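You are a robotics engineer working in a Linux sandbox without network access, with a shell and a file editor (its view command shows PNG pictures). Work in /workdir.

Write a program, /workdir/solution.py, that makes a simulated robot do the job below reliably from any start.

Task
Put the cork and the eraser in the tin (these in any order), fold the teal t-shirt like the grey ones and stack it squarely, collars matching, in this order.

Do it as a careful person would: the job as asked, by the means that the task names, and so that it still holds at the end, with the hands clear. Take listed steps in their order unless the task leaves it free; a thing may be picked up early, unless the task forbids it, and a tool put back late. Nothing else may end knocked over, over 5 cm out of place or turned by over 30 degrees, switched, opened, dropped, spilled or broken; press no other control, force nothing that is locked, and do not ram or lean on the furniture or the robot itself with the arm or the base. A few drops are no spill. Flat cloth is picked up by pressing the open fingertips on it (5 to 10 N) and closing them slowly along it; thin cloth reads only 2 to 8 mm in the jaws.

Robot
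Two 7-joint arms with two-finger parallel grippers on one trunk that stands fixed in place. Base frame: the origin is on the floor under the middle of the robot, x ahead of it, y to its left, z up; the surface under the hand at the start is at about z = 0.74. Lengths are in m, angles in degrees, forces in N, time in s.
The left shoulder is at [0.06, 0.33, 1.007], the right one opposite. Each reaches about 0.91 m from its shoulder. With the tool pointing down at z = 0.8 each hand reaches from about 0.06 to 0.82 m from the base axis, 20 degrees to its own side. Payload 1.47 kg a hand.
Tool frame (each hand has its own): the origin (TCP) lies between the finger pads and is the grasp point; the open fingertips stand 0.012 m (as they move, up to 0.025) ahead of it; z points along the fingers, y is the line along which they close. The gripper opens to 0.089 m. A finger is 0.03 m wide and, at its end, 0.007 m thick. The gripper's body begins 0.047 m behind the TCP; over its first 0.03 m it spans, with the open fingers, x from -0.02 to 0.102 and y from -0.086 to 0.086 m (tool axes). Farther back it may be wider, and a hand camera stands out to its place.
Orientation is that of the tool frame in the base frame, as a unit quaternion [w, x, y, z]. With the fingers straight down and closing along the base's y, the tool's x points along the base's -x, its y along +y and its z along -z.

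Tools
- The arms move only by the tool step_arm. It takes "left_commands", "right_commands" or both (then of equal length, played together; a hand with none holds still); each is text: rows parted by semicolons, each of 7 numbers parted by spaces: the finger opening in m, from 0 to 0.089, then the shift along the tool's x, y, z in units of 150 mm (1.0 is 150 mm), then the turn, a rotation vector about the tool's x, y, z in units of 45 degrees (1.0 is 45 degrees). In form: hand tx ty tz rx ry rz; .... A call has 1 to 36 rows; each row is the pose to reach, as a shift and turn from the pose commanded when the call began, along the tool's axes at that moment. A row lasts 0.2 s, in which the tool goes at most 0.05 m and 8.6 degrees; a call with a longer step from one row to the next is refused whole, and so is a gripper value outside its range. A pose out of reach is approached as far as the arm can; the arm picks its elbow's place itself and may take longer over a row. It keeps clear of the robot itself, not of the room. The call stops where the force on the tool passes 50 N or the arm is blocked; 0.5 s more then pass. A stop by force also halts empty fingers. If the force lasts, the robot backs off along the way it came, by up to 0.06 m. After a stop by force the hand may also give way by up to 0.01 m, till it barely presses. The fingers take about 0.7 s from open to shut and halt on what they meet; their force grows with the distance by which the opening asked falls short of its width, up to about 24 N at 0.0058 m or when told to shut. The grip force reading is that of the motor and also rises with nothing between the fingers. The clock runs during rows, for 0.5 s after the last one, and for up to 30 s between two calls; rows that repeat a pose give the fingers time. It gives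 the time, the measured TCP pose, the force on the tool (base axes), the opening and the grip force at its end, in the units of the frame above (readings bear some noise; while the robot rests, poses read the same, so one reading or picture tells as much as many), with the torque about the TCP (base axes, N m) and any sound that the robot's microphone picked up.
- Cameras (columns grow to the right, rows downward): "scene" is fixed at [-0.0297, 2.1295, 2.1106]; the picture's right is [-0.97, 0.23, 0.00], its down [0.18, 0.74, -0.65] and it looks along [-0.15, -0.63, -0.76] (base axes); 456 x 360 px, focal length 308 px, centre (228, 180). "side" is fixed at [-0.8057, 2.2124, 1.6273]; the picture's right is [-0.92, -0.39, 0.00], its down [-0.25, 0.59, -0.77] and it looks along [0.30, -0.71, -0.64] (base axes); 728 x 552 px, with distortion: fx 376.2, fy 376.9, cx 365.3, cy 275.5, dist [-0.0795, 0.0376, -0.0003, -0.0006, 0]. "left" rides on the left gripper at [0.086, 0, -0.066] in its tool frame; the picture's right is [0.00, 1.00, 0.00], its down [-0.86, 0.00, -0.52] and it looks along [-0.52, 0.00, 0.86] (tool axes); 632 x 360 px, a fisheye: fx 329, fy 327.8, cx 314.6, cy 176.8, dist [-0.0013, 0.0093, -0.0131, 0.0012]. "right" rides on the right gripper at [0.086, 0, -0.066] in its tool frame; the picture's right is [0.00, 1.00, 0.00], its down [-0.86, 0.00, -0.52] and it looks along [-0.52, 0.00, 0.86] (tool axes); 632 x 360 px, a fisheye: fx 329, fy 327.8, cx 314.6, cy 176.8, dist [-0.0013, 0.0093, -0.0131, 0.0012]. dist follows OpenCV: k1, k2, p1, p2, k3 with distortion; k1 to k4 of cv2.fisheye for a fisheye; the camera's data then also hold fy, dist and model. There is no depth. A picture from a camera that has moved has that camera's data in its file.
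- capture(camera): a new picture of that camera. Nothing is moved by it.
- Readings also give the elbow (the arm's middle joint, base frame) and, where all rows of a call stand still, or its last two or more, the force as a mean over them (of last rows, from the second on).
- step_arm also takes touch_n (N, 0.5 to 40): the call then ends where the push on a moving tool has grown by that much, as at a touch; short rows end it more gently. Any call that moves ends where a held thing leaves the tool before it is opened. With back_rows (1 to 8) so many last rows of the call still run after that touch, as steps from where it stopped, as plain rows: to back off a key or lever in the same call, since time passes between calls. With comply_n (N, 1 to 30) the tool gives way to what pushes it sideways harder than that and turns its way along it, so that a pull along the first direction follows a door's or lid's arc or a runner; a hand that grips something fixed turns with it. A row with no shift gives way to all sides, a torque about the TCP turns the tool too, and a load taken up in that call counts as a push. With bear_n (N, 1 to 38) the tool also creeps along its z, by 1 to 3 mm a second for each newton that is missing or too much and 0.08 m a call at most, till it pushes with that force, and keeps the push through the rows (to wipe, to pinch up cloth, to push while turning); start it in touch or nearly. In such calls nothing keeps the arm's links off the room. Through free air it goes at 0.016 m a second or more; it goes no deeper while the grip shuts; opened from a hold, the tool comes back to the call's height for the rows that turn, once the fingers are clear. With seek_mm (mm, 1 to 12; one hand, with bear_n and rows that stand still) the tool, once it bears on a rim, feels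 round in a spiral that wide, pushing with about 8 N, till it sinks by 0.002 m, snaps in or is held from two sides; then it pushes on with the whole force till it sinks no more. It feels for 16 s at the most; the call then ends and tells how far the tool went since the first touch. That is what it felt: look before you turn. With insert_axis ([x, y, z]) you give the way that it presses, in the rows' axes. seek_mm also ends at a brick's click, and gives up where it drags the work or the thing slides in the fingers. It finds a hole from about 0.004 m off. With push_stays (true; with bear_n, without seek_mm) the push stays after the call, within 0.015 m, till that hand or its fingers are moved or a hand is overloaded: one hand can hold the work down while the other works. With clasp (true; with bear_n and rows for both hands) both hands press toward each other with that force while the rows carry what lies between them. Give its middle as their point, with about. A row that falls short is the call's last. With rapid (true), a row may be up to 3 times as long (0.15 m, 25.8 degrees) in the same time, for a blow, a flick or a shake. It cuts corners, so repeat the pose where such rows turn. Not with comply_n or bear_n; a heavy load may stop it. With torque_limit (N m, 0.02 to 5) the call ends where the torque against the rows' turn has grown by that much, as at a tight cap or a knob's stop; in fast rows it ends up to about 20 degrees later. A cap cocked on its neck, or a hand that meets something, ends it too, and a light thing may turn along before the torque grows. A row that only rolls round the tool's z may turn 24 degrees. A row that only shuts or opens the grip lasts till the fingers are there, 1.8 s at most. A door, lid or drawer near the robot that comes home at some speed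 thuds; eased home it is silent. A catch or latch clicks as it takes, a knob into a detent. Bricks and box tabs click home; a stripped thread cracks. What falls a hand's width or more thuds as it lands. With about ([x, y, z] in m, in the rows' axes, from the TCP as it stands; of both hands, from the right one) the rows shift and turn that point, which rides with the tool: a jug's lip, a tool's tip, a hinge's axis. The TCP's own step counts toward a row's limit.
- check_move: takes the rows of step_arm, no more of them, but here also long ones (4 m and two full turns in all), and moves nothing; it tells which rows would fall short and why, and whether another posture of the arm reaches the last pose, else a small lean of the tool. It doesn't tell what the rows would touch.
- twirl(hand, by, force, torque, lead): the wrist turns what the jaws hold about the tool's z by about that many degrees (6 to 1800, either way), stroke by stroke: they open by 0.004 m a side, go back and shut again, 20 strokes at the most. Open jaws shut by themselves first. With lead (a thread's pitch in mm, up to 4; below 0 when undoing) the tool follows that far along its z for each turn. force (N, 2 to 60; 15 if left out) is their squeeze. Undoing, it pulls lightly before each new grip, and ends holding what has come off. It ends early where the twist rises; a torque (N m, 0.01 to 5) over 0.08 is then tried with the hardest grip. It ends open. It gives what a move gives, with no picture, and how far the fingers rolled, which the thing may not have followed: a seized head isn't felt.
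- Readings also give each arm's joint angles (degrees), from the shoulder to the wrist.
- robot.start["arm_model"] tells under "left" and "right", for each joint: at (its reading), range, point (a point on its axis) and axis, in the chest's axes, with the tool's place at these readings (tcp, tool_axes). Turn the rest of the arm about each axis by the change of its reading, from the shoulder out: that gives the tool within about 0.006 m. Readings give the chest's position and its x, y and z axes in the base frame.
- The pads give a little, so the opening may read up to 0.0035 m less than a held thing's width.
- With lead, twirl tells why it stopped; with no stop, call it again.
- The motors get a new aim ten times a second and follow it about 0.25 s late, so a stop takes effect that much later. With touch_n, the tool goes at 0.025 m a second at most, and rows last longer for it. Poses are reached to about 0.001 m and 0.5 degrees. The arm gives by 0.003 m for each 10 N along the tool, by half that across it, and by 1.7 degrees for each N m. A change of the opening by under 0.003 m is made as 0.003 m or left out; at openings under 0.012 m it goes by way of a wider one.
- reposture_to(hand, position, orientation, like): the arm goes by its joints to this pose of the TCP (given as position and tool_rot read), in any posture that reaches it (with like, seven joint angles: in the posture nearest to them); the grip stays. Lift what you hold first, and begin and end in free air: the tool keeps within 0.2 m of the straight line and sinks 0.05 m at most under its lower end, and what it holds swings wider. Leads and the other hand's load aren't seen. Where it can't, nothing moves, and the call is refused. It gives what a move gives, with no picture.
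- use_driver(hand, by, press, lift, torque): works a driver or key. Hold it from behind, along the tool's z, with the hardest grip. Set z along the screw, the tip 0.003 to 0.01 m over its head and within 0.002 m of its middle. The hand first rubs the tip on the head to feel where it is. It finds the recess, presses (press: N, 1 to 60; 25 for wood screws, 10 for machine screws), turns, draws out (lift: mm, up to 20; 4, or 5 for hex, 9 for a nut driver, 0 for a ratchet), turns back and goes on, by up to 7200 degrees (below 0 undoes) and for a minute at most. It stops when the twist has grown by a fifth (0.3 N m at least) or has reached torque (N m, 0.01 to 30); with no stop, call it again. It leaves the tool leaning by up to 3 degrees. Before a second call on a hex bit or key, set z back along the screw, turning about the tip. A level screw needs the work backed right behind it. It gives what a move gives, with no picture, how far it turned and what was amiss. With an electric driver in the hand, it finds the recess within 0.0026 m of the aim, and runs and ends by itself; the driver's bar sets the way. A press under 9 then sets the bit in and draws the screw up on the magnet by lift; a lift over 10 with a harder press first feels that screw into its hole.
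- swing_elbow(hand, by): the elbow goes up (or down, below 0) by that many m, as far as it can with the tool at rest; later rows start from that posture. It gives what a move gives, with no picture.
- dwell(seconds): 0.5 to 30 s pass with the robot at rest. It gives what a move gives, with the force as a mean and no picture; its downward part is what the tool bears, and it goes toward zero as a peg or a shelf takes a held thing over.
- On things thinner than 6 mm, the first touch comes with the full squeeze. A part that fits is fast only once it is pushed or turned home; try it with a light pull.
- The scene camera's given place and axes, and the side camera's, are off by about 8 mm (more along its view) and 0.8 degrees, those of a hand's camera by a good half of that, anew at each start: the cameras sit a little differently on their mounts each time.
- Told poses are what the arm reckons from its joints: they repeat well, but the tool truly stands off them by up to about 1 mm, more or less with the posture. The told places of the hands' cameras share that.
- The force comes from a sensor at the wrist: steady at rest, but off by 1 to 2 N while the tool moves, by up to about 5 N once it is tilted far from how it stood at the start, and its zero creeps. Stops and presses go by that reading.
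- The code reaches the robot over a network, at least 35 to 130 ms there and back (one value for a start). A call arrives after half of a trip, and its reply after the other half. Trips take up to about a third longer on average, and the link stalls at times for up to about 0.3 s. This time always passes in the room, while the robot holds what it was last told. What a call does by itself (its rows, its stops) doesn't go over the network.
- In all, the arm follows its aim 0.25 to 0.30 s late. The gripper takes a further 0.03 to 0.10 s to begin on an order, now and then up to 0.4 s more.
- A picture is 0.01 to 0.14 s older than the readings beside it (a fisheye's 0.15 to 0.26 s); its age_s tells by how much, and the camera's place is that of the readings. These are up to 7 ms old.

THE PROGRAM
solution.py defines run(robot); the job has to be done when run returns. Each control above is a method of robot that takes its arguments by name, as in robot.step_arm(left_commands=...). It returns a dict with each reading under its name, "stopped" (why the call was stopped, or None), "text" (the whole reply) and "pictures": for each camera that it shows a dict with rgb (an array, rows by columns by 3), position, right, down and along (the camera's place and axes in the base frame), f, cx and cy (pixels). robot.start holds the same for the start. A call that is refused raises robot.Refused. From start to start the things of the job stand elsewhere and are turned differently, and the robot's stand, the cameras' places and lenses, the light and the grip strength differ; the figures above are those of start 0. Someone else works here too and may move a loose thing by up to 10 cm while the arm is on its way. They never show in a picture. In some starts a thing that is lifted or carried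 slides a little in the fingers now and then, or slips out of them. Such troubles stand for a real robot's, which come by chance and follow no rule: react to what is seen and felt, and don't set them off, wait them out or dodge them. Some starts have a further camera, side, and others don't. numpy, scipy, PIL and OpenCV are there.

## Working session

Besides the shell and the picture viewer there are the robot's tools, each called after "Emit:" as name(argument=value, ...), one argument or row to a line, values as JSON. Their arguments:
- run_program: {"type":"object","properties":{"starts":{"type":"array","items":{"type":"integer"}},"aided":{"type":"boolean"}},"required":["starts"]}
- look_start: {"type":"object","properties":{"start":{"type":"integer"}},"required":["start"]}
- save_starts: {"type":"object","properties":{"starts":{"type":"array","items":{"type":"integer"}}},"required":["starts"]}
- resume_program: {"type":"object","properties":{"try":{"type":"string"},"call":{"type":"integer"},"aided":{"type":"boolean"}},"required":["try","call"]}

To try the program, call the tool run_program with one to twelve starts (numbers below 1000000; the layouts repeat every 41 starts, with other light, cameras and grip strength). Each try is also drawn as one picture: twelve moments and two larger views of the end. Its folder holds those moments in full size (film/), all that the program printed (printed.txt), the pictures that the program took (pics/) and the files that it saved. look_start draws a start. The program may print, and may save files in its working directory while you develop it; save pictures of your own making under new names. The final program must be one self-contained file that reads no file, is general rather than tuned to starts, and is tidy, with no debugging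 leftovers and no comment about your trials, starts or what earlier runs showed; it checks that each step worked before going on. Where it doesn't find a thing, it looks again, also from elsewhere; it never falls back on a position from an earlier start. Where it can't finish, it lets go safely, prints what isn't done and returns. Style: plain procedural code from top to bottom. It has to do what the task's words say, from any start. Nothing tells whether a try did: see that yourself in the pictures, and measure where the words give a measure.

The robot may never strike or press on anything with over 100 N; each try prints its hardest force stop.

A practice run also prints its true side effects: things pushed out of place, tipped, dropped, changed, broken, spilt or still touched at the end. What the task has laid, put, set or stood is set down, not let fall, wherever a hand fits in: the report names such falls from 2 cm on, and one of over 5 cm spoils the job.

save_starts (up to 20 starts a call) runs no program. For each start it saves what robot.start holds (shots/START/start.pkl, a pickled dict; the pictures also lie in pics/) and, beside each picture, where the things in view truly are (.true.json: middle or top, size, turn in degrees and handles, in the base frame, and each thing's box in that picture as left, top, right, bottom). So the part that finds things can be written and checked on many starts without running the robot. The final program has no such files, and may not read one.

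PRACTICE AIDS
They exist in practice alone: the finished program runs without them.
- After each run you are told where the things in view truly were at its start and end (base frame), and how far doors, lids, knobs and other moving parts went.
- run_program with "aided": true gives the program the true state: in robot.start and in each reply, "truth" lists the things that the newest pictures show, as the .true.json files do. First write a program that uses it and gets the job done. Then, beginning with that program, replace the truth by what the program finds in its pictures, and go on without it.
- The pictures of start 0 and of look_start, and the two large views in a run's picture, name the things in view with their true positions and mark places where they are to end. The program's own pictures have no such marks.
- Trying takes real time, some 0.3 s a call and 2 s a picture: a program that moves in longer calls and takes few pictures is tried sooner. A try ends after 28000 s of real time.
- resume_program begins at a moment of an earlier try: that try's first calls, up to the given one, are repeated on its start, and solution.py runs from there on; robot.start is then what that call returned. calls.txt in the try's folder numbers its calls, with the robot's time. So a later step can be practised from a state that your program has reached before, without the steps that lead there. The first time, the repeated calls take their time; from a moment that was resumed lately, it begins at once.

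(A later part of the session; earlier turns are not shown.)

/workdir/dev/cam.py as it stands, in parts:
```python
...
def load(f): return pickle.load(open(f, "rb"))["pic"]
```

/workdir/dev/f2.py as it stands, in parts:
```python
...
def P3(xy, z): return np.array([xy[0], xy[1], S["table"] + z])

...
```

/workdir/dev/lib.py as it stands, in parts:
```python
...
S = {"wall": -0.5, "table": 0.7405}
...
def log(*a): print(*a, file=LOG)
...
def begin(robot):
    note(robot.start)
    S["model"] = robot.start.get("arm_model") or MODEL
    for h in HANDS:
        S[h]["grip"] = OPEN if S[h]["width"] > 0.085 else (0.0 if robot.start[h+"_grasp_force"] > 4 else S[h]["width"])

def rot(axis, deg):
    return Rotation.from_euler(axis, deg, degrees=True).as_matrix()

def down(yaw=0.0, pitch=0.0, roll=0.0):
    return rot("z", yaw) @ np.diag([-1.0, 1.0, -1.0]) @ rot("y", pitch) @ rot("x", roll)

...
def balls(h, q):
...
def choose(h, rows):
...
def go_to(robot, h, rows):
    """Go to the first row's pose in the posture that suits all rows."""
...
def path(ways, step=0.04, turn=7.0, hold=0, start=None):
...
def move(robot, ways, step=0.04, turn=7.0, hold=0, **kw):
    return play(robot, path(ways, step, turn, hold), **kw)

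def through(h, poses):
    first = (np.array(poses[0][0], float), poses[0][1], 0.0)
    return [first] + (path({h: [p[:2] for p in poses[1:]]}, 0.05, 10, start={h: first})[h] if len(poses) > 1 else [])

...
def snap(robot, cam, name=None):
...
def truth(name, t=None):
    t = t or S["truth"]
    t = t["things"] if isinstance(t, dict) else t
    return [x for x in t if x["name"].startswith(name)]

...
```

```bash
cd /workdir && cat dev/v1.py dev/r7.py dev/r8.py dev/r13.py dev/cam.py dev/tv.py dev/mk.sh; ls runs | tail -20; ls runs/022_start0
```

```text
def rays(pic, uv):
    uv = np.asarray(uv, float)
    a, b = (uv[..., 0] - pic["cx"]) / pic["f"], (uv[..., 1] - pic["cy"]) / pic["fy"]
    rd = np.hypot(a, b) + 1e-12; th = rd.copy(); k = pic["dist"]
    for _ in range(6):
        t2 = th * th
        th = rd / (1 + t2 * (k[0] + t2 * (k[1] + t2 * (k[2] + t2 * k[3]))))
    s = np.sin(th) / rd
    return (a * s)[..., None] * pic["right"] + (b * s)[..., None] * pic["down"] + np.cos(th)[..., None] * pic["along"]

def onplane(pic, uv, z):
    d = rays(pic, uv)
    return (pic["position"] + d * ((z - pic["position"][2]) / d[..., 2])[..., None])[..., :2]

def teal_outline(pic, z):
    f = cv2.resize(cv2.GaussianBlur(pic["rgb"].astype(np.float32), (0, 0), 0.7), None, fx=2, fy=2)
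    m = ((f[..., 1] - f[..., 0]) / (f.sum(2) + 30) > 0.02).astype(np.uint8)
    c = max(cv2.findContours(m, cv2.RETR_EXTERNAL, cv2.CHAIN_APPROX_NONE)[0], key=cv2.contourArea)[:, 0]
    return onplane(pic, (c + 0.5) / 2 - 0.5, z)

def bundle(pic, yaw, z=0.012):
    """centre, yaw, length, width of the cloth whose length lies roughly along yaw"""
    P = teal_outline(pic, S["table"] + z)
    for _ in range(3):
        B = rot("z", yaw)[:2, :2]
        Q = P @ B
        lo, hi = np.percentile(Q, 3, axis=0), np.percentile(Q, 97, axis=0)
        c, half = (lo + hi) / 2, (hi - lo) / 2
        Q = Q - c
        fits = [np.polyfit(*Q[(np.abs(Q[:, 0]) < half[0] - 0.025) & (Q[:, 1] * s > 0)].T, 1) for s in (-1, 1)]
        yaw += np.degrees(np.arctan(np.mean([f[0] for f in fits])))
    v = [f[1] for f in fits]
    ends = [[np.median(Q[(Q[:, 0] * e > 0) & (np.abs(Q[:, 1] - v[k] + s * 0.02) < 0.01) & (np.abs(Q[:, 0]) > half[0] - 0.035), 0]) for k, s in ((0, -1), (1, 1))] for e in (-1, 1)]
    u = np.mean(ends, 1)
    out = B @ (c + [u.mean(), np.mean(v)]), yaw, u[1] - u[0], v[1] - v[0]
    log("bundle", out, "taper %.1f" % np.degrees(fits[1][0] - fits[0][0]), np.round(ends, 3).tolist())
    return out
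def report(tag):
    for t in truth("folded"): log(tag, t["centre"], t["yaw"])

def run(robot):
    begin(robot); S["cy"] = cy = 0.02; S["wall"] = cy - 0.575
    go_to(robot, "left", through("left", [([0.3, 0.35, 1.0], down(0))]))
    shove(robot, "right", [0.6, 0.02], 0.024, 0, [-0.12, -0.105], -25)
    pile = np.array([0.426, -0.428]); span = 0.145; g = 0.046
    B = rot("z", -25)[:2, :2]
    edge = np.array([0.48, -0.085]) + B @ [0.015, -0.096]
    c = edge + B @ [0, g / 2 - 0.005]; mid = c + B @ [0, g / 2]
    keys = drag_keys(mid, -25, pile, 2, 0.042, rl=35)
    rows = bar_rows(keys, span)
    tr = choose_pair(rows)
    for h in ("right", "left"): go_like(robot, h, *rows[h][0][:2], tr[h][0])
    poses = bar(keys[1], span)
    pinch(robot, {h: (c + B @ [s * span / 2, 0], poses[h][1], g, B @ (0, g / 2)) for h, s in (("left", -1), ("right", 1))}, z=0.02)
    for a, b in ((1, 3), (3, 6)):
        play(robot, bar_rows(keys[a:b + 1], span, step=0.015, turn=5)); status("key %d" % b)
        snap(robot, "left"); snap(robot, "right")
    move(robot, {h: [(None, None, 0.028)] for h in HANDS}, hold=1)
    move(robot, {h: [(S[h]["p"] + [0, -0.03, 0.01],), (S[h]["p"] + [0, -0.02, 0.07],)] for h in HANDS}, step=0.012)
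    move(robot, {"left": [(S["left"]["p"] + [0, 0.3, 0.1],)]})
    go_to(robot, "left", through("left", [([0.3, 0.35, 1.0], down(0))]))
    look(robot, "right", pile + [0, 0.05], "a", z=0.36); report("a")
    shove(robot, "right", pile + [0, 0.02], 0.066, -90, [0, -0.02], 0)
    look(robot, "right", pile + [0, 0.05], "b", z=0.36); report("b")
    park(robot, "right")
    aim(robot, "left", np.array([0.42, -0.1, 0.9]), [0.43, -0.43, 0.79], "side")
def run(robot):
    begin(robot); S["cy"] = cy = 0.02; S["wall"] = cy - 0.575
    shove(robot, "right", [0.38, 0.017], 0.012, 0, [-0.02, 0], 0, g=0.085)
    park(robot, "right")
    fold_collar2(robot, 0.696, 0.014, 0.25)
    go_to(robot, "left", through("left", [([0.3, 0.35, 1.0], down(0))]))
    look(robot, "right", [0.42, S["cy"]], "b")
    park(robot, "right")
    aim(robot, "left", np.array([0.38, 0.33, 0.86]), [0.38, 0.1, 0.76], "side")
def over(robot, h, xy, z, yaw, pitch, name, lean=0):
    R = rot("x", -lean) @ down(yaw, pitch)
    p = P3(xy, z) - R @ np.array([0.086, 0, -0.066])
    go_to(robot, h, through(h, [(p, R)]))
    snap(robot, h, name)
    log(name, S["last"]["time_s"], S[h]["p"])

def run(robot):
    begin(robot)
    import pickle
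    pickle.dump(dict(pic=robot.start["pictures"]["right"], left=robot.start["pictures"]["left"], p=S["right"]["p"], R=S["right"]["R"], truth=robot.start["truth"]), open("s.pkl", "wb"))
    S["truth"] = robot.start["truth"]
    c, r = balls("right", S["right"]["q"][None]); S["wall"] = (c[0, :, 1] - r).min()
    log("wall", S["wall"])
    move(robot, {"left": [([0.3, 0.42, 1.05],)]})
    over(robot, "right", [0.48, 0.0], 0.42, -90, 20, "a")
    over(robot, "right", [0.5, 0.0], 0.45, -180, 27, "b")
    p = max(truth("folded"), key=lambda t: t["centre"][2])["centre"]
    over(robot, "right", [p[0] - 0.02, p[1] + 0.04], 0.33, -180, 27, "c")
    t = [t for t in truth("tin") if "top" in t][0]["top"]
    over(robot, "right", [t[0] - 0.03, t[1] + 0.05], 0.28, -180, 35, "d")
import numpy as np, cv2, pickle
def project(pic, P):
    d = np.asarray(P, float) - pic["position"]
    x, y, z = d @ pic["right"], d @ pic["down"], d @ pic["along"]
    r = np.hypot(x, y) + 1e-12
    if pic.get("model") == "fisheye":
        th = np.arctan2(r, z); k = pic["dist"]; t2 = th * th
        s = th * (1 + t2 * (k[0] + t2 * (k[1] + t2 * (k[2] + t2 * k[3])))) / r
        s = np.where(th < 1.3, s, 1e3)
        return np.stack([pic["cx"] + pic["f"] * s * x, pic["cy"] + pic["fy"] * s * y], -1)
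    a, b = x / z, y / z
    if "dist" in pic:
        k = pic["dist"]; r2 = a * a + b * b; s = 1 + k[0] * r2 + k[1] * r2 * r2
        a, b = a * s, b * s
    return np.stack([pic["cx"] + pic["f"] * a, pic["cy"] + pic.get("fy", pic["f"]) * b], -1)
def rays(pic, uv):
    uv = np.asarray(uv, float)
    a, b = (uv[..., 0] - pic["cx"]) / pic["f"], (uv[..., 1] - pic["cy"]) / pic["fy"]
    rd = np.hypot(a, b) + 1e-12; th = rd.copy(); k = pic["dist"]
    for _ in range(6):
        t2 = th * th
        th = rd / (1 + t2 * (k[0] + t2 * (k[1] + t2 * (k[2] + t2 * k[3]))))
    s = np.sin(th) / rd
    return (a * s)[..., None] * pic["right"] + (b * s)[..., None] * pic["down"] + np.cos(th)[..., None] * pic["along"]
def onplane(pic, uv, z):
    d = rays(pic, uv)
    return pic["position"] + d * ((z - pic["position"][2]) / d[..., 2])[..., None]
def top(pic, z=0.742, x=(0.15, 0.9), y=(-0.65, 0.5), res=0.001):
    xs = np.arange(x[1], x[0], -res); ys = np.arange(y[1], y[0], -res)
    X, Y = np.meshgrid(xs, ys, indexing="ij")
    uv = project(pic, np.stack([X, Y, np.full_like(X, z)], -1)).astype(np.float32)
    return cv2.remap(pic["rgb"], uv[..., 0], uv[..., 1], cv2.INTER_LINEAR)
def grid(im, x, y, res, step=0.05):
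    im = im.copy()
    for v in np.arange(np.ceil(x[0] / step) * step, x[1], step):
        r = int(round((x[1] - v) / res)); im[r:r+1, ::6] = (255, 255, 0); cv2.putText(im, "%.2f" % v, (0, r), 0, 0.35, (255, 255, 0))
    for v in np.arange(np.ceil(y[0] / step) * step, y[1], step):
        c = int(round((y[1] - v) / res)); im[::6, c:c+1] = (255, 255, 0); cv2.putText(im, "%.2f" % v, (c, 10), 0, 0.35, (255, 255, 0))
    return im
def load(f): return pickle.load(open(f, "rb"))["pic"]
import sys; sys.path.insert(0,'/workdir/dev')
from cam import *
# usage: tv.py x0 x1 y0 y1 z res files...
x0,x1,y0,y1,z,res=map(float,sys.argv[1:7])
ims=[grid(top(load(f),z,(x0,x1),(y0,y1),res),(x0,x1),(y0,y1),res) for f in sys.argv[7:]]
cols=max(1,int(1900//ims[0].shape[1]))
cols=min(cols,len(ims))
while len(ims)%cols: ims.append(ims[0]*0)
im=np.vstack([np.hstack(ims[i:i+cols]) for i in range(0,len(ims),cols)])[:,:,::-1]
cv2.imwrite('/workdir/dev/z.jpg',cv2.convertScaleAbs(im,alpha=1.35))
#!/bin/bash
cd /workdir; cat dev/lib.py "$@" > solution.py; python3 -m py_compile solution.py
014_start0
015_start0
016_start0
017_start0
018_start0
019_start0
020_start0
021_start0
022_start0
022_start11
022_start12
022_start15
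022_start19
022_start20
022_start27
022_start3
022_start30
022_start33
022_start35
022_start7
a.pkl
b.pkl
calls.txt
film
film.png
log.txt
pics
printed.txt
s.pkl
solution.py
```

```bash
cd /workdir && python3 -c "
import cv2,pickle,numpy as np
ims=[]
for s in (0,7,11):
    row=[]
    for n in 'sab':
        d=pickle.load(open(f'runs/022_start{s}/{n}.pkl','rb'))
        row.append(d['pic']['rgb'])
    ims.append(np.hstack(row))
cv2.imwrite('dev/m.jpg',np.vstack(ims)[:,:,::-1])
d=pickle.load(open('runs/022_start0/s.pkl','rb'))
print({k:v for k,v in d['pic'].items() if k!='rgb'})
for t in d['truth']: print(t)
"
```

```text
{'position': array([ 0.334 , -0.1931,  1.1223]), 'right': array([1.e-04, 1.e+00, 2.e-04]), 'down': array([ 8.550e-01, -2.000e-04,  5.186e-01]), 'along': array([ 0.5186,  0.    , -0.855 ]), 'f': 329.0, 'cx': 314.6, 'cy': 176.8, 'fy': 327.8, 'dist': array([-0.0013,  0.0093, -0.0131,  0.0012]), 'model': 'fisheye', 'age_s': 0.179}
{'name': 'cork', 'centre': [0.401, -0.205, 0.757], 'size': [0.028, 0.028, 0.035], 'yaw': -32.0, 'tilt': 0, 'foot_top_z': [0.74, 0.775]}
{'name': 'tin', 'top': [0.754, -0.316, 0.744], 'size': [0.162, 0.092], 'yaw': -68.0}
{'name': 'eraser', 'centre': [0.349, 0.251, 0.748], 'size': [0.044, 0.022, 0.016], 'yaw': 150.0, 'tilt': 0, 'foot_top_z': [0.74, 0.756]}
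{'name': 'teal t-shirt', 'centre': [0.521, 0.02, 0.742], 'corners': [[0.289, 0.187, 0.742], [0.29, -0.146, 0.742], [0.636, -0.232, 0.743], [0.636, 0.273, 0.743]], 'top_z': 0.747, 'own_corners': [[0.29, -0.146, 0.742], [0.289, 0.187, 0.742], [0.636, 0.273, 0.743], [0.636, -0.232, 0.743]], 'lies_open': 1.0, 'neck': [0.724, 0.02, 0.742]}
{'name': 'palette', 'centre': [0.393, 0.383, 0.749], 'size': [0.042, 0.052, 0.018], 'yaw': -90.0, 'tilt': 0, 'foot_top_z': [0.74, 0.758]}
{'name': 'thimble cup', 'centre': [0.32, 0.381, 0.753], 'size': [0.03, 0.029, 0.026], 'yaw': -90.0, 'tilt': 0, 'foot_top_z': [0.74, 0.766]}
{'name': 'model cradle', 'centre': [0.486, 0.41, 0.747], 'size': [0.054, 0.068, 0.014], 'yaw': -90.0, 'tilt': 0, 'foot_top_z': [0.74, 0.754]}
{'name': 'folded grey t-shirt', 'centre': [0.426, -0.428, 0.771], 'size': [0.189, 0.229, 0.021], 'yaw': -88.0, 'tilt': 0, 'foot_top_z': [0.761, 0.782]}
{'name': 'wooden painting handle', 'centre': [0.398, 0.453, 0.768], 'size': [0.034, 0.034, 0.057], 'yaw': -90.0, 'tilt': 0, 'foot_top_z': [0.74, 0.797]}
{'name': 'folded grey t-shirt', 'centre': [0.436, -0.424, 0.75], 'size': [0.189, 0.229, 0.021], 'yaw': -91.0, 'tilt': 0, 'foot_top_z': [0.738, 0.762]}
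{'name': 'coal store', 'centre': [0.582, 0.44, 0.774], 'size': [0.049, 0.06, 0.069], 'yaw': -90.0, 'tilt': 0, 'foot_top_z': [0.74, 0.809]}
{'name': 'thimble cup', 'centre': [0.32, 0.443, 0.753], 'size': [0.03, 0.029, 0.026], 'yaw': -90.0, 'tilt': 0, 'foot_top_z': [0.74, 0.766]}
```

View /workdir/dev/m.jpg

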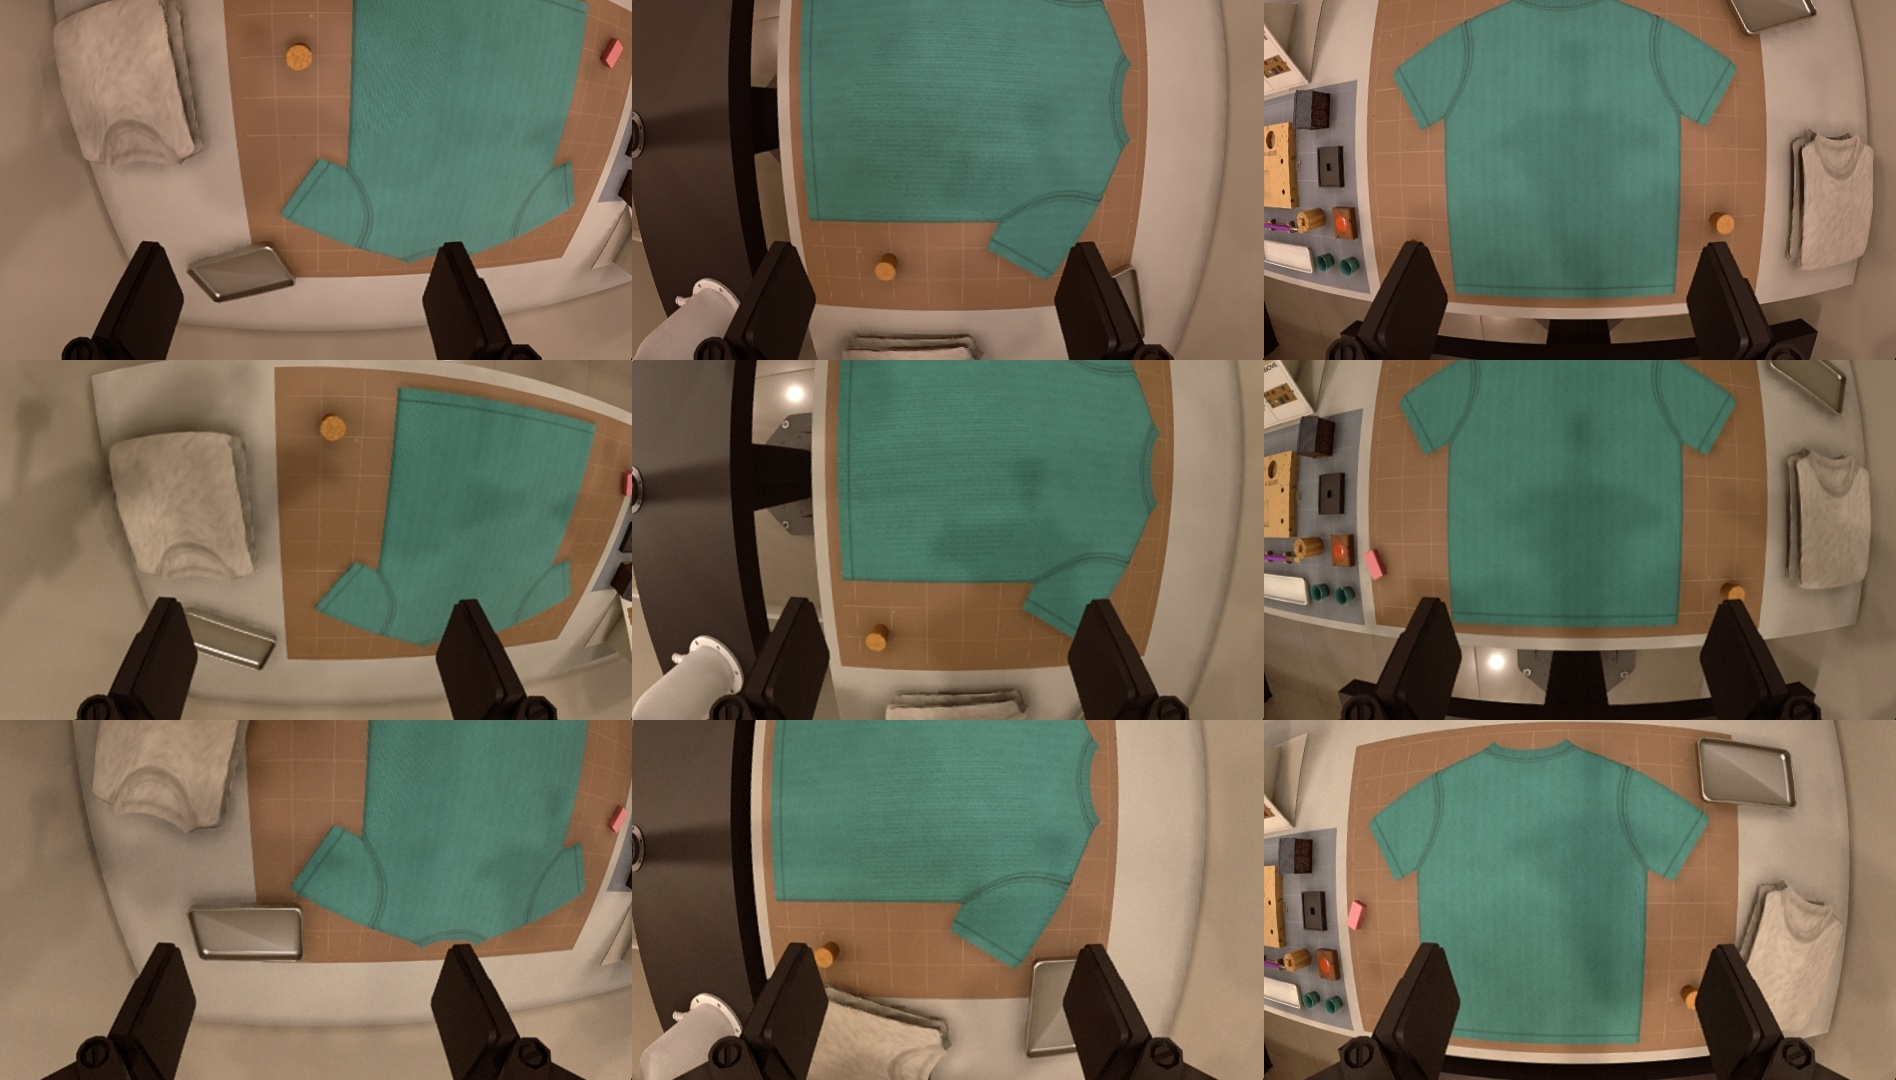

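```bash
cd /workdir && cat > dev/v2.py <<'EOF'
import numpy as np, cv2
from scipy.spatial.transform import Rotation
from scipy.ndimage import map_coordinates
from scipy.optimize import least_squares

def mounted(pic, fix):
    """The picture with its camera's place and axes corrected by fix (shift, turn; camera axes)."""
    A = np.stack([pic["right"], pic["down"], pic["along"]], 1)
    return dict(pic, eye=pic["position"] + A @ fix[:3], axes=A @ Rotation.from_rotvec(fix[3:]).as_matrix())

def bend(pic, angle):
    k, a2 = pic["dist"], angle * angle
    return 1 + a2 * (k[0] + a2 * (k[1] + a2 * (k[2] + a2 * k[3])))

def project(pic, points):
    x, y, z = np.moveaxis((points - pic["eye"]) @ pic["axes"], -1, 0)
    r = np.hypot(x, y) + 1e-12
    angle = np.minimum(np.arctan2(r, z), 1.3)
    s = angle * bend(pic, angle) / r
    return np.stack([pic["cx"] + pic["f"] * s * x, pic["cy"] + pic["fy"] * s * y], -1)

def on_plane(pic, uv, z):
    a, b = (uv[..., 0] - pic["cx"]) / pic["f"], (uv[..., 1] - pic["cy"]) / pic["fy"]
    angle = r = np.hypot(a, b) + 1e-12
    for _ in range(5):
        angle = r / bend(pic, angle)
    ray = np.stack([a * np.sin(angle) / r, b * np.sin(angle) / r, np.cos(angle)], -1) @ pic["axes"].T
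    return pic["eye"] + ray * ((z - pic["eye"][2]) / ray[..., 2])[..., None]

def teal_edge(pic):
    """Clear edge points of the shirt, the signed distance to its edge, and where the view is clear."""
    f = cv2.GaussianBlur(pic["rgb"].astype(np.float32), (0, 0), 0.7)
    score = cv2.resize((f[..., 1] - f[..., 0]), None, fx=3, fy=3)
    c = max(cv2.findContours((score > 0).astype(np.uint8), cv2.RETR_EXTERNAL, cv2.CHAIN_APPROX_NONE)[0], key=cv2.contourArea)
    mask = cv2.drawContours(np.zeros(score.shape, np.uint8), [c], 0, 1, -1)
    dist = cv2.distanceTransform(mask, cv2.DIST_L2, 0) - cv2.distanceTransform(1 - mask, cv2.DIST_L2, 0)
    dist = cv2.resize(dist - 0.5 * np.sign(dist), f.shape[1::-1], interpolation=cv2.INTER_AREA) / 3
    bright = f.max(2)
    clear = (bright > 0.4 * np.median(bright[dist > 0])).astype(np.uint8)
    clear = cv2.erode(clear, np.ones((15, 15), np.uint8), borderValue=0).astype(float)
    uv = (c[::6, 0] + 0.5) / 3 - 0.5
    return uv[sample(clear, uv) > 0.99], dist, clear

def sample(image, uv):
    return map_coordinates(image, [uv[..., 1], uv[..., 0]], order=1)

def calibrate(pics, z0, sz=0.002):
    edges = [teal_edge(p) for p in pics]
    pairs = [(i, j) for i in range(len(pics)) for j in range(len(pics)) if i != j]
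    def landing(x):
        views = [mounted(p, x[:6]) for p in pics]
        return [project(views[j], on_plane(views[i], edges[i][0], z0 + x[6])) for i, j in pairs]
    x = np.zeros(7)
    for reach, scale in ((25, 3), (4, 0.5)):
        keep = [(sample(edges[j][2], uv) > 0.99) & (np.abs(sample(edges[j][1], uv)) < reach) for (i, j), uv in zip(pairs, landing(x))]
        def residuals(x):
            r = [sample(edges[j][1], uv[k]) for (i, j), uv, k in zip(pairs, landing(x), keep)]
            return np.concatenate(r + [x / [0.004, 0.004, 0.004, 0.008, 0.008, 0.008, sz]])
        fit = least_squares(residuals, x, loss="soft_l1", f_scale=scale, x_scale=0.005, diff_step=None)
        x = fit.x
    return x, np.sqrt(np.mean(fit.fun ** 2)), len(fit.fun)
EOF
cat > dev/t_cal.py <<'EOF'
import sys,pickle,time; sys.path.insert(0,'/workdir/dev')
from v2 import *
np.set_printoptions(precision=1,suppress=True,linewidth=200)
for s in [0,7,11,15,19,30,20,35,12,27,33,3]:
    D=[pickle.load(open(f'/workdir/runs/022_start{s}/{n}.pkl','rb')) for n in 'sab']
    pics=[d['pic'] for d in D]
    t0=time.time()
    x,rms,n=calibrate(pics,0.743)
    T=[t for t in D[0]['truth'] if t['name'].startswith('teal')][0]; oc=np.array(T['own_corners'])
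    out=[]
    for fix in (np.zeros(6),x[:6]):
        v=mounted(pics[2],fix); P=on_plane(v,teal_edge(v)[0],0.743+x[6])
        cy=oc[:2,1].mean(); hx=oc[:2,0].mean()
        hem=np.median(P[(np.abs(P[:,1]-cy)<0.1)&(P[:,0]<hx+0.05),0])-hx
        b=P[(P[:,0]>hx+0.04)&(P[:,0]<hx+0.2)]
        l=np.median(b[b[:,1]>cy,1])-oc[1,1]; r=np.median(b[b[:,1]<cy,1])-oc[0,1]
        out.append(np.array([hem,l,r,P[:,1].max()-oc[2,1],P[:,1].min()-oc[3,1],P[P[:,1].argmax(),0]-oc[2,0]])*1000)
    print(s,x[:3]*1000,np.degrees(x[3:6]).round(2).tolist(),'%.1f'%(x[6]*1000),'rms %.2f n %d t %.1f'%(rms,n,time.time()-t0),*out)
EOF
python3 dev/t_cal.py
```

```text
0 [ 7.5  1.1 -5.1] [-0.3, -0.65, 1.01] 5.8 rms 0.32 n 1618 t 0.4 [ 2.7  1.6  4.  10.3 -3.  -8.2] [-3.   3.7  1.2  9.7 -9.5 -3.8]
7 [-2.   2.3 -0.9] [0.03, 0.41, -0.6] 2.8 rms 0.34 n 1747 t 0.4 [ 0.7  1.9  1.4  8.3 -6.7 -5.2] [ -1.9   0.5  -0.6   9.   -7.  -10.6]
11 [-0.9  6.6 -7.7] [-0.35, 0.34, -0.18] 0.9 rms 0.31 n 1655 t 0.4 [ 7.2  4.   5.1 11.9 -3.9 -0.5] [-7.2  5.8  0.9 14.7 -9.  -9.4]
15 [  1.6   0.8 -11.6] [-0.44, -0.46, 1.42] 4.7 rms 0.33 n 1539 t 0.4 [  4.   -3.3   1.7   4.3  -4.5 -11.8] [ -4.1   6.4   2.8  11.6 -10.4  -3.2]
19 [ -0.6   1.8 -10.2] [-0.18, -0.08, 0.8] 10.3 rms 0.45 n 1745 t 0.4 [  7.1  -5.2   3.6   1.5  -2.  -11.5] [-2.3  0.7  1.   6.3 -8.8 -9. ]
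30 [  1.2  -0.4 -14.1] [0.08, -0.09, 0.8] 2.6 rms 0.32 n 1686 t 0.4 [  0.1  -3.    3.4   4.    0.  -16.4] [-4.7  4.7  1.6 12.5 -7.7 -7.4]
20 [  0.3   2.  -17.7] [-0.43, -0.04, 0.21] 0.3 rms 0.31 n 1679 t 0.4 [  8.5  -5.5   4.2   1.4  -0.5 -10.2] [ -6.5   4.4   0.7  13.6  -7.7 -10.3]
35 [1.  4.1 2.7] [-0.35, 0.35, -0.39] 1.5 rms 0.41 n 1883 t 0.4 [ 2.4  7.1  4.8 14.9 -5.8  0.8] [-4.1  2.   1.   9.9 -7.8 -8.7]
12 [-1.1  3.4  0.8] [0.07, -0.31, 0.6] 3.4 rms 0.34 n 1571 t 0.4 [  2.1  -3.9  -2.7   2.8 -10.8  -5.2] [ 0.1  0.3  2.   5.8 -8.  -4.4]
27 [ -6.1  -0.7 -16. ] [-0.22, -0.41, 1.09] 11.8 rms 0.50 n 1229 t 0.4 [  2.4 -10.9  -1.   -6.8  -7.7 -15.3] [-3.1  5.4  3.4  8.6 -9.9 -3.2]
33 [-1.9 -1.9 -1.1] [-0.46, 0.35, 0.64] 5.8 rms 0.31 n 1540 t 0.4 [  0.5  -0.2   1.3   9.8  -4.3 -11.4] [-1.9 -0.2  1.   6.4 -6.9 -9.8]
3 [ 5.9  4.2 -9.5] [0.17, -0.08, 1.17] 5.7 rms 0.37 n 1622 t 0.4 [  2.    4.8   9.1  13.9   5.1 -13.6] [-3.8  4.7  2.1 11.9 -8.6 -7.1]
```

```bash
cd /workdir && cat > dev/t_fing.py <<'EOF'
import sys,pickle,time,glob; sys.path.insert(0,'/workdir/dev')
from v2 import *
np.set_printoptions(precision=1,suppress=True,linewidth=200)
def tips(pics):
    b=np.max([p["rgb"].astype(np.float32).max(2) for p in pics],0)
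    out=[]
    for u0 in (170,460):
        win=cv2.resize(b[200:300,u0-60:u0+60],None,fx=4,fy=4)
        dark=(win<0.45*np.median(win[:60])).astype(np.uint8)
        n,lab,st,_=cv2.connectedComponentsWithStats(dark)
        m=lab==1+st[1:,4].argmax()
        top=np.argmax(m.sum(1)>48)
        row=np.nonzero(m[top+24])[0]
        out+= [u0-60+(row.mean()+.5)/4-.5, 200+top/4-.5, len(row)/4]
    return out
if __name__=="__main__":
    R=[];ims=[]
    for s in list(range(44))+[82]:
        st=pickle.load(open(f'/workdir/shots/{s}/start.pkl','rb'))
        for h in ('left','right'):
            p=st['pictures'][h]; t=tips([p])
            R.append([t[0]-p['cx'],t[1]-p['cy'],t[2],t[3]-p['cx'],t[4]-p['cy'],t[5],p['f'],p['fy'],p['cx'],p['cy']])
            if s<6: ims.append(cv2.resize(np.hstack([p['rgb'][205:285,130:210],p['rgb'][205:285,420:500]]),None,fx=3,fy=3))
    R=np.array(R); print(R[:12]); print(np.median(R,0),R.std(0),R.min(0),R.max(0),sep='\n')
    cv2.imwrite('/workdir/dev/m.jpg',cv2.convertScaleAbs(np.vstack([np.hstack(ims[i:i+4]) for i in (0,4,8)])[:,:,::-1],alpha=1.8))
EOF
python3 dev/t_fing.py
```

```text
[[-132.6   66.7   23.   133.4   68.2   22.5  329.   327.8  314.6  176.8]
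 [-164.2   64.9   25.8  136.9   64.9   26.   329.   327.8  314.6  176.8]
 [-147.1   70.9   23.5  138.5   68.4   23.8  329.   327.8  314.6  176.8]
 [-147.    75.9   25.2  149.    75.4   24.2  329.   327.8  314.6  176.8]
 [-137.7   55.7   22.8  127.8   58.9   23.2  329.   327.8  314.6  176.8]
 [-141.6   64.2   26.   158.8   61.2   25.8  329.   327.8  314.6  176.8]
 [-132.5   67.7   22.8  128.1   69.7   22.5  329.   327.8  314.6  176.8]
 [-158.6   57.2   25.5  133.1   55.4   25.5  329.   327.8  314.6  176.8]
 [-147.2   69.4   22.8  146.1   70.4   25.   329.   327.8  314.6  176.8]
 [-140.    44.4   23.2  126.    46.2   21.8  329.   327.8  314.6  176.8]
 [-158.5   77.9   24.2  137.6   79.7   24.5  329.   327.8  314.6  176.8]
 [-112.7   60.9   22.8  148.8   60.4   22.8  329.   327.8  314.6  176.8]]
[-145.    63.9   24.5  142.6   63.8   24.5  329.   327.8  314.6  176.8]
[10.3  8.6  1.4 11.4  8.3  1.1  0.   0.   0.   0. ]
[-164.2   44.4   21.8  116.8   46.2   21.8  329.   327.8  314.6  176.8]
[-112.7   86.7   30.   174.5   85.9   26.8  329.   327.8  314.6  176.8]
```

View /workdir/dev/m.jpg

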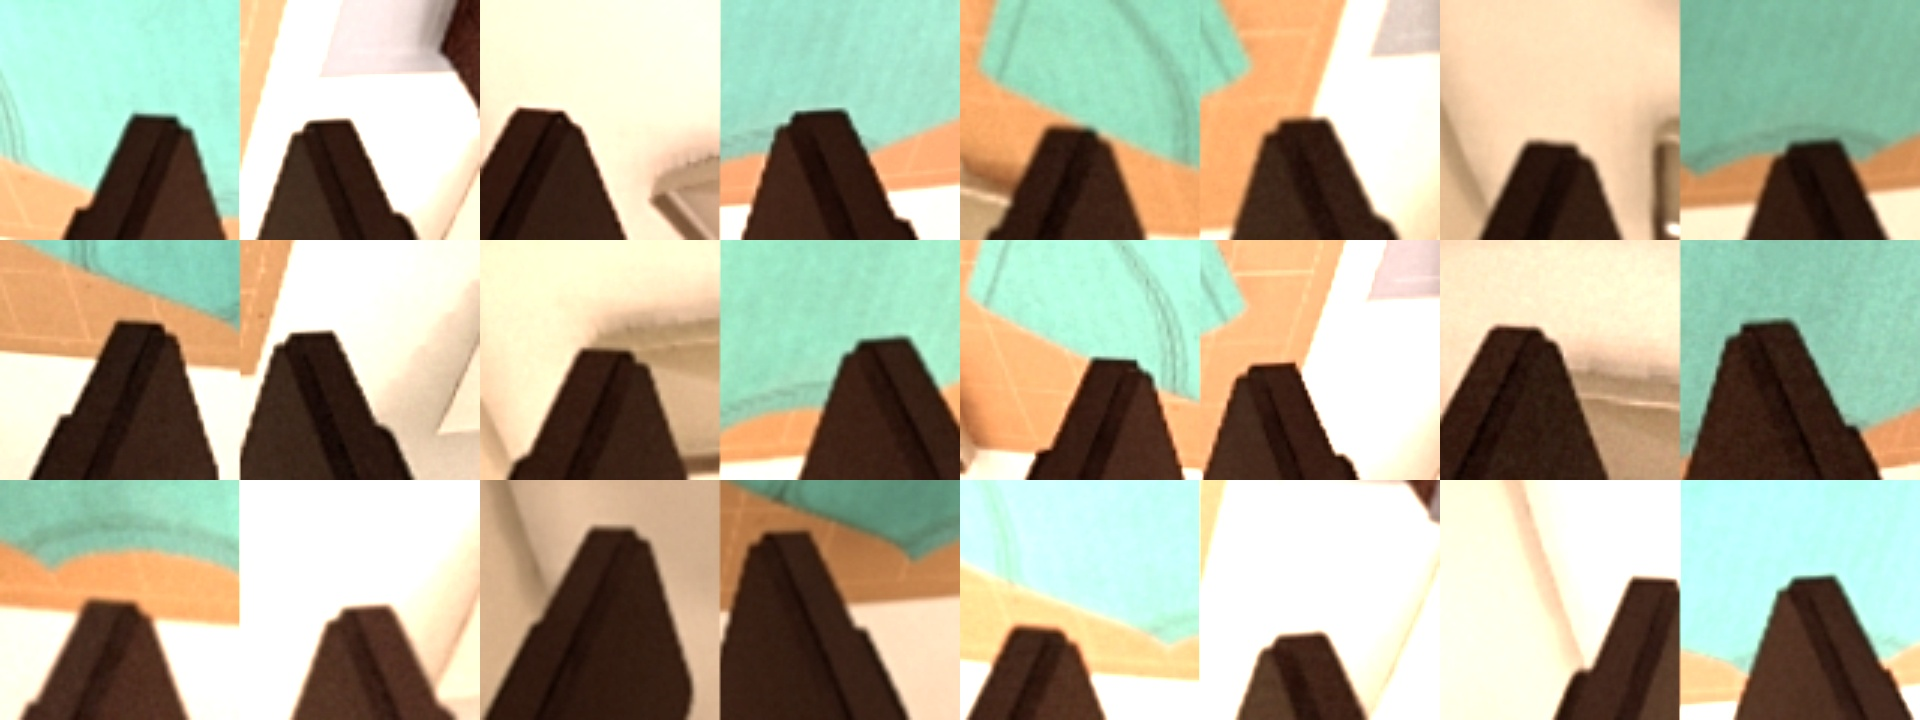

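```bash
cd /workdir && cat >> dev/v2.py <<'EOF'

def finger_ends(pics):
    b=np.max([p["rgb"].astype(np.float32).max(2) for p in pics],0)
    out=[]
    for u0 in (170,460):
        win=cv2.resize(b[200:300,u0-60:u0+60],None,fx=4,fy=4)
        dark=(win<0.45*np.median(win[:60])).astype(np.uint8)
        n,lab,st,_=cv2.connectedComponentsWithStats(dark)
        m=lab==1+st[1:,4].argmax()
        top=np.argmax(m.sum(1)>48)
        out.append([u0-60+(np.nonzero(m[top+24])[0].mean()+.5)/4-.5, 200+top/4-.5])
    return np.array(out)

def calibrate2(pics, p, R, z0, sf=1e-6, sv=(0.0005, 0.0015), sfin=0.7):
    edges = [teal_edge(q) for q in pics]
    ends = finger_ends(pics)
    tips = p + np.array([[0.0132, -0.0495, 0.012], [0.0132, 0.0495, 0.012]]) @ R.T
    n = len(pics)
    pairs = [(i, j) for i in range(n) for j in range(n) if i != j]
    def lens(q, x): return dict(q, f=q["f"] * (1 + x[6]), fy=q["fy"] * (1 + x[6]))
    def landing(x):
        views = [mounted(lens(q, x), x[:6] + x[7 + 6 * i:13 + 6 * i]) for i, q in enumerate(pics)]
        return [project(views[j], on_plane(views[i], edges[i][0], z0)) for i, j in pairs]
    x = np.zeros(7 + 6 * n)
    sig = np.array([0.004] * 3 + [0.008] * 3 + [sf] + ([sv[0]] * 3 + [sv[1]] * 3) * n)
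    for reach, scale in ((25, 3), (3, 3)):
        keep = [(sample(edges[j][2], uv) > 0.99) & (np.abs(sample(edges[j][1], uv)) < reach) for (i, j), uv in zip(pairs, landing(x))]
        def residuals(x):
            r = [np.arcsinh(sample(edges[j][1], uv[k])) * 0.5 for (i, j), uv, k in zip(pairs, landing(x), keep)]
            return np.concatenate(r + [x / sig, (project(mounted(lens(pics[0], x), x[:6]), tips) - ends).ravel() / sfin])
        fit = least_squares(residuals, x, x_scale=sig)
        x = fit.x
    return x, fit.fun, lens
EOF
cat > dev/t_cal.py <<'EOF'
import sys,pickle,time; sys.path.insert(0,'/workdir/dev')
from v2 import *
np.set_printoptions(precision=1,suppress=True,linewidth=200)
for sf in (1e-6,0.02):
  O=[]
  for s in [0,7,11,15,19,30,20,35,12,27,33,3]:
    D=[pickle.load(open(f'/workdir/runs/022_start{s}/{n}.pkl','rb')) for n in 'sab']
    pics=[d['pic'] for d in D]
    t0=time.time()
    x,fun,lens=calibrate2(pics,D[0]['p'],D[0]['R'],0.743,sf)
    T=[t for t in D[0]['truth'] if t['name'].startswith('teal')][0]; oc=np.array(T['own_corners'])
    v=mounted(lens(pics[2],x),x[:6]); P=on_plane(v,teal_edge(v)[0],0.743)
    cy=oc[:2,1].mean(); hx=oc[:2,0].mean()
    hem=np.median(P[(np.abs(P[:,1]-cy)<0.1)&(P[:,0]<hx+0.05),0])-hx
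    b=P[(P[:,0]>hx+0.04)&(P[:,0]<hx+0.2)]
    l=np.median(b[b[:,1]>cy,1])-oc[1,1]; r=np.median(b[b[:,1]<cy,1])-oc[0,1]
    out=np.array([hem,l,r,P[:,1].max()-oc[2,1],P[:,1].min()-oc[3,1],P[P[:,1].argmax(),0]-oc[2,0]])*1000; O.append(out)
    print(s,x[:3]*1000,np.degrees(x[3:6]).round(2).tolist(),'f%%=%.2f'%(x[6]*100),'view',np.abs(fun[-22:-4]).max().round(1),fun[-4:],'t %.1f'%(time.time()-t0),out)
  print(np.mean(O,0),np.std(O,0))
EOF
python3 dev/t_cal.py
```

```text
0 [ 5.6 -0.6  7. ] [-0.36, -0.24, 0.12] f%=0.00 view 1.2 [-0.2 -0.6 -0.7  0.1] t 0.9 [ -0.1  -1.8   0.8   5.7  -5.5 -10.5]
7 [-1.9  1.4  5.7] [0.05, 0.42, -0.59] f%=0.00 view 1.1 [-0.3 -0.5 -0.9  0.1] t 0.8 [  0.1  -1.4   0.5   6.4  -5.2 -11.5]
11 [-0.6  6.6  2.8] [-0.23, 0.46, -0.36] f%=-0.00 view 1.0 [-0.2  0.  -0.6 -0. ] t 0.9 [ -1.4  -0.9   1.4   6.5  -6.  -12.1]
15 [-0.   1.1  0.6] [-0.4, -0.0, 0.24] f%=0.00 view 1.2 [-0.1 -0.2 -0.4  0.2] t 1.1 [ -2.7  -0.9   0.9   6.   -6.5 -13.8]
19 [ 0.4 -0.3  1.3] [-0.19, -0.0, 0.17] f%=0.00 view 1.3 [ 0.1  0.1 -0.2 -0.4] t 1.0 [ -0.1  -2.4  -0.7   5.2  -8.4 -10.7]
30 [ 0.4 -0.5 -3.9] [0.13, 0.16, 0.24] f%=-0.00 view 1.0 [-0.4 -0.4 -0.6  0.2] t 0.6 [ -1.1  -1.6   0.8   6.   -5.  -12.4]
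20 [ 0.1  1.5 -9. ] [-0.39, 0.1, 0.03] f%=-0.00 view 0.8 [-0.4 -0.3 -0.1  0. ] t 0.6 [ -1.6  -1.4   1.2   6.4  -5.1 -12.7]
35 [1.2 3.4 8.6] [-0.37, 0.36, -0.55] f%=0.00 view 1.3 [-0.1 -0.4 -1.   0.1] t 0.8 [ -1.3  -0.1   2.5   7.5  -4.9 -10.1]
12 [-1.   2.8  6. ] [0.02, -0.17, -0.03] f%=-0.00 view 1.1 [ 0.1  0.2 -0.2 -0.4] t 0.8 [ 0.3 -2.5  0.2  4.1 -7.2 -8.6]
27 [-7.3 -1.9  1.1] [-0.22, 0.04, 0.04] f%=0.00 view 1.3 [-0.2 -0.  -1.1 -0.4] t 0.8 [ -1.5   0.3   2.3   5.9  -6.4 -11.2]
33 [-2.3 -3.3  6.2] [-0.44, 0.48, 0.3] f%=-0.00 view 0.6 [-0.1 -0.1 -0.6 -0.4] t 0.6 [ -0.4  -2.3   0.1   4.8  -6.4 -11.1]
3 [4.8 2.7 2.5] [0.11, 0.23, 0.42] f%=0.00 view 1.0 [-0.1 -0.8 -0.5  0.5] t 0.7 [ -0.9  -0.4   1.7   7.7  -5.  -12.9]
[ -0.9  -1.3   1.    6.   -6.  -11.5] [0.8 0.9 0.9 1.  1.  1.3]
0 [ 5.4 -0.6  6.2] [-0.35, -0.16, 0.11] f%=0.66 view 1.2 [-0.2 -0.6 -0.7  0.1] t 0.8 [  1.   -3.5   1.    3.2  -4.6 -11.7]
7 [-1.9  1.4  5.3] [0.06, 0.46, -0.57] f%=0.33 view 1.1 [-0.3 -0.4 -0.8  0. ] t 0.7 [  0.5  -2.2   0.6   5.   -4.9 -12.2]
11 [-0.5  6.6  3. ] [-0.23, 0.44, -0.36] f%=-0.12 view 1.0 [-0.2  0.  -0.6 -0. ] t 0.7 [ -1.7  -0.5   1.4   7.1  -6.1 -12. ]
15 [-0.   1.1  0.6] [-0.4, 0.0, 0.24] f%=0.01 view 1.2 [-0.1 -0.2 -0.4  0.2] t 0.6 [ -2.7  -0.9   0.9   6.   -6.5 -13.8]
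19 [ 0.3 -0.3  1.1] [-0.19, 0.02, 0.17] f%=0.11 view 1.3 [ 0.1  0.1 -0.2 -0.4] t 0.8 [  0.1  -2.7  -0.6   4.8  -8.2 -10.8]
30 [ 0.5 -0.5 -3.5] [0.12, 0.11, 0.24] f%=-0.34 view 1.0 [-0.4 -0.5 -0.7  0.2] t 0.5 [ -2.   -0.5   0.8   7.7  -5.2 -12.1]
20 [ 0.2  1.5 -8.7] [-0.4, 0.08, 0.03] f%=-0.16 view 0.8 [-0.4 -0.3 -0.1  0. ] t 0.8 [ -2.   -0.9   1.2   7.2  -5.2 -12.5]
35 [1.2 3.4 8.5] [-0.37, 0.38, -0.55] f%=0.11 view 1.3 [-0.1 -0.4 -1.   0.1] t 0.8 [ -1.   -0.3   2.6   7.1  -4.7 -10.2]
12 [-1.   2.8  6.1] [0.02, -0.18, -0.03] f%=-0.02 view 1.1 [ 0.1  0.2 -0.2 -0.4] t 0.8 [ 0.3 -2.4  0.2  4.2 -7.2 -8.6]
27 [-7.4 -1.9  0.8] [-0.2, 0.08, 0.05] f%=0.21 view 1.3 [-0.2  0.  -1.  -0.4] t 0.8 [ -1.1  -0.4   2.2   4.9  -6.3 -11.6]
33 [-2.2 -3.3  6.5] [-0.45, 0.44, 0.3] f%=-0.26 view 0.6 [-0.1 -0.1 -0.6 -0.4] t 0.7 [ -1.1  -1.4   0.1   6.1  -6.5 -10.9]
3 [4.7 2.7 2.3] [0.12, 0.26, 0.42] f%=0.21 view 1.1 [-0.1 -0.8 -0.5  0.5] t 1.1 [ -0.5  -1.    1.7   6.8  -4.7 -13.3]
[ -0.9  -1.4   1.    5.8  -5.9 -11.6] [1.1 1.  0.9 1.3 1.1 1.3]
```

```bash
cd /workdir && ls shots/0 shots/0/pics && cat > dev/t_col.py <<'EOF'
import sys,pickle,time,glob,json; sys.path.insert(0,'/workdir/dev')
from v2 import *
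np.set_printoptions(precision=2,suppress=True,linewidth=200)
def things(s):
    out={}
    for f in glob.glob(f'/workdir/shots/{s}/pics/*.true.json'):
        j=json.load(open(f)); j=j['things'] if isinstance(j,dict) else j
        for t in j: out[(t['name'],tuple(t.get('centre',t.get('top'))))]=t
    return list(out.values())
def fingerfix(p,pos,R):
    ends=finger_ends([p]); tips = pos + np.array([[0.0132, -0.0495, 0.012], [0.0132, 0.0495, 0.012]]) @ R.T
    sig=np.array([0.004]*3+[0.005]*3)
    return least_squares(lambda x: np.r_[x/sig,(project(mounted(p,x),tips)-ends).ravel()/0.7],np.zeros(6),x_scale=sig).x
def startpic(s,h):
    st=pickle.load(open(f'/workdir/shots/{s}/start.pkl','rb')); p=st['pictures'][h]
    w,x,y,z=st[h+'_tool_rot']
    return mounted(p,fingerfix(p,np.array(st[h+'_position']),Rotation.from_quat([x,y,z,w]).as_matrix()))
ALL=list(range(44))+[82]
if __name__=="__main__":
    C={}
    for s in ALL:
        T=things(s); g=lambda n:[t for t in T if t['name'].startswith(n)]
        sh=g('teal')[0]; cy=sh['centre'][1]
        for h in ('left','right'):
            v=startpic(s,h); f=cv2.blur(v['rgb'].astype(float),(5,5))
            teal=np.median(f[f[...,1]-f[...,0]>15],0)
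            pts={'cork':np.array(g('cork')[0]['centre'])+[0,0,0.0175],'eraser':np.array(g('eraser')[0]['centre'])+[0,0,0.008],'tin':np.array([t for t in g('tin') if 'top' in t][0]['top']),
              'pile':np.array(max(g('folded'),key=lambda t:t['centre'][2])['centre'])+[0,0,0.01],'mat':np.array([sh['centre'][0]-0.02,cy-0.27,0.74]),'table':np.array([sh['centre'][0]+0.29,cy,0.74])}
            for n in ('wooden','model','palette'):
                if g(n): pts[n]=np.array(g(n)[0]['centre'])+[0,0,g(n)[0]['size'][2]/2]
            C.setdefault('teal',[]).append(teal)
            for n,P in pts.items():
                u,w=project(v,P).round().astype(int)
                if 3<u<628 and 3<w<356 and f[w,u].max()>45: C.setdefault(n,[]).append(f[w,u]/teal*[55,125,110])
    for n,c in C.items():
        c=np.array(c); sm=c.sum(1)
        q=lambda a:np.percentile(a,[0,10,50,90,100])
        print(n,len(c),np.median(c,0),'sum',q(sm).round(),'r-g',q((c[:,0]-c[:,1])/sm),'g-b',q((c[:,1]-c[:,2])/sm))
EOF
python3 dev/t_col.py
```

```text
shots/0:
pics
start.pkl

shots/0/pics:
000_left.json
000_left.png
000_left.true.json
000_right.json
000_right.png
000_right.true.json
000_scene.json
000_scene.png
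000_scene.true.json
000_side.json
000_side.png
000_side.true.json
teal 90 [ 83.9  123.   109.04] sum [226. 278. 317. 361. 404.] r-g [-0.15 -0.14 -0.13 -0.12 -0.08] g-b [0.02 0.04 0.05 0.06 0.08]
cork 58 [119.67 116.13  55.96] sum [232. 256. 292. 317. 342.] r-g [-0.    0.    0.02  0.03  0.06] g-b [0.19 0.2  0.21 0.22 0.25]
eraser 40 [150.61 127.08 122.38] sum [338. 373. 401. 439. 457.] r-g [-0.    0.03  0.06  0.08  0.09] g-b [0.01 0.01 0.01 0.02 0.02]
tin 88 [76.81 94.56 73.15] sum [213. 222. 243. 277. 316.] r-g [-0.1  -0.08 -0.08 -0.07 -0.05] g-b [0.06 0.07 0.09 0.1  0.12]
mat 82 [89.87 95.92 62.95] sum [138. 197. 251. 283. 325.] r-g [-0.05 -0.03 -0.02  0.01  0.07] g-b [0.1  0.1  0.12 0.17 0.25]
table 69 [122.82 161.82 142.41] sum [ 64. 295. 428. 451. 472.] r-g [-0.12 -0.1  -0.09 -0.08  0.02] g-b [0.04 0.04 0.05 0.05 0.12]
wooden 29 [129.8  139.96  87.58] sum [299. 318. 363. 375. 377.] r-g [-0.04 -0.03 -0.02 -0.01 -0.  ] g-b [0.11 0.13 0.15 0.15 0.16]
palette 39 [125.09  72.01  33.19] sum [180. 196. 233. 268. 329.] r-g [0.14 0.15 0.24 0.29 0.34] g-b [0.09 0.1  0.17 0.18 0.19]
pile 44 [112.38 144.88 119.69] sum [313. 327. 379. 424. 455.] r-g [-0.09 -0.09 -0.08 -0.07 -0.06] g-b [0.05 0.06 0.06 0.07 0.08]
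model 8 [33.46 37.59 33.16] sum [ 72.  89. 104. 127. 130.] r-g [-0.06 -0.06 -0.04 -0.03 -0.03] g-b [0.03 0.04 0.05 0.06 0.07]
```

```bash
cd /workdir && cat > dev/r13.py <<'EOF'
def over(robot, h, xy, z, yaw, pitch, name, lean=0):
    R = rot("x", -lean) @ down(yaw, pitch)
    p = P3(xy, z) - R @ np.array([0.086, 0, -0.066])
    if choose(h, through(h, [(p, R)]))[0] is None:
        log(name, "unreachable"); return
    go_to(robot, h, through(h, [(p, R)]))
    snap(robot, h, name)
    log(name, S["last"]["time_s"], S[h]["p"])

def run(robot):
    begin(robot)
    import pickle, os
    log(os.path.exists("/workdir/dev/lib.py"), os.getcwd())
    pickle.dump(dict(pic=robot.start["pictures"]["right"], left=robot.start["pictures"]["left"], p=S["right"]["p"], R=S["right"]["R"], truth=robot.start["truth"]), open("s.pkl", "wb"))
    S["truth"] = robot.start["truth"]
    p = max(truth("folded"), key=lambda t: t["centre"][2])["centre"]
    t = [t for t in truth("tin") if "top" in t][0]["top"]
    c, r = balls("right", S["right"]["q"][None]); S["wall"] = (c[0, :, 1] - r).min()
    log("wall", S["wall"])
    move(robot, {"left": [([0.3, 0.42, 1.05],)]})
    over(robot, "right", [0.5, 0.08], 0.42, -90, 25, "a")
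    over(robot, "right", [0.52, 0.02], 0.45, -180, 31, "b")
    over(robot, "right", [0.53, -0.27], 0.42, -270, 31, "c")
    over(robot, "right", [p[0], p[1] + 0.04], 0.33, -270, 31, "d")
    over(robot, "right", [p[0] - 0.04, p[1] + 0.04], 0.33, -180, 31, "e")
    over(robot, "right", [t[0] - 0.06, t[1] + 0.03], 0.28, -180, 40, "f")
EOF
dev/mk.sh dev/f2.py dev/f3.py dev/v1.py dev/r13.py
```

```text
(no output)
```

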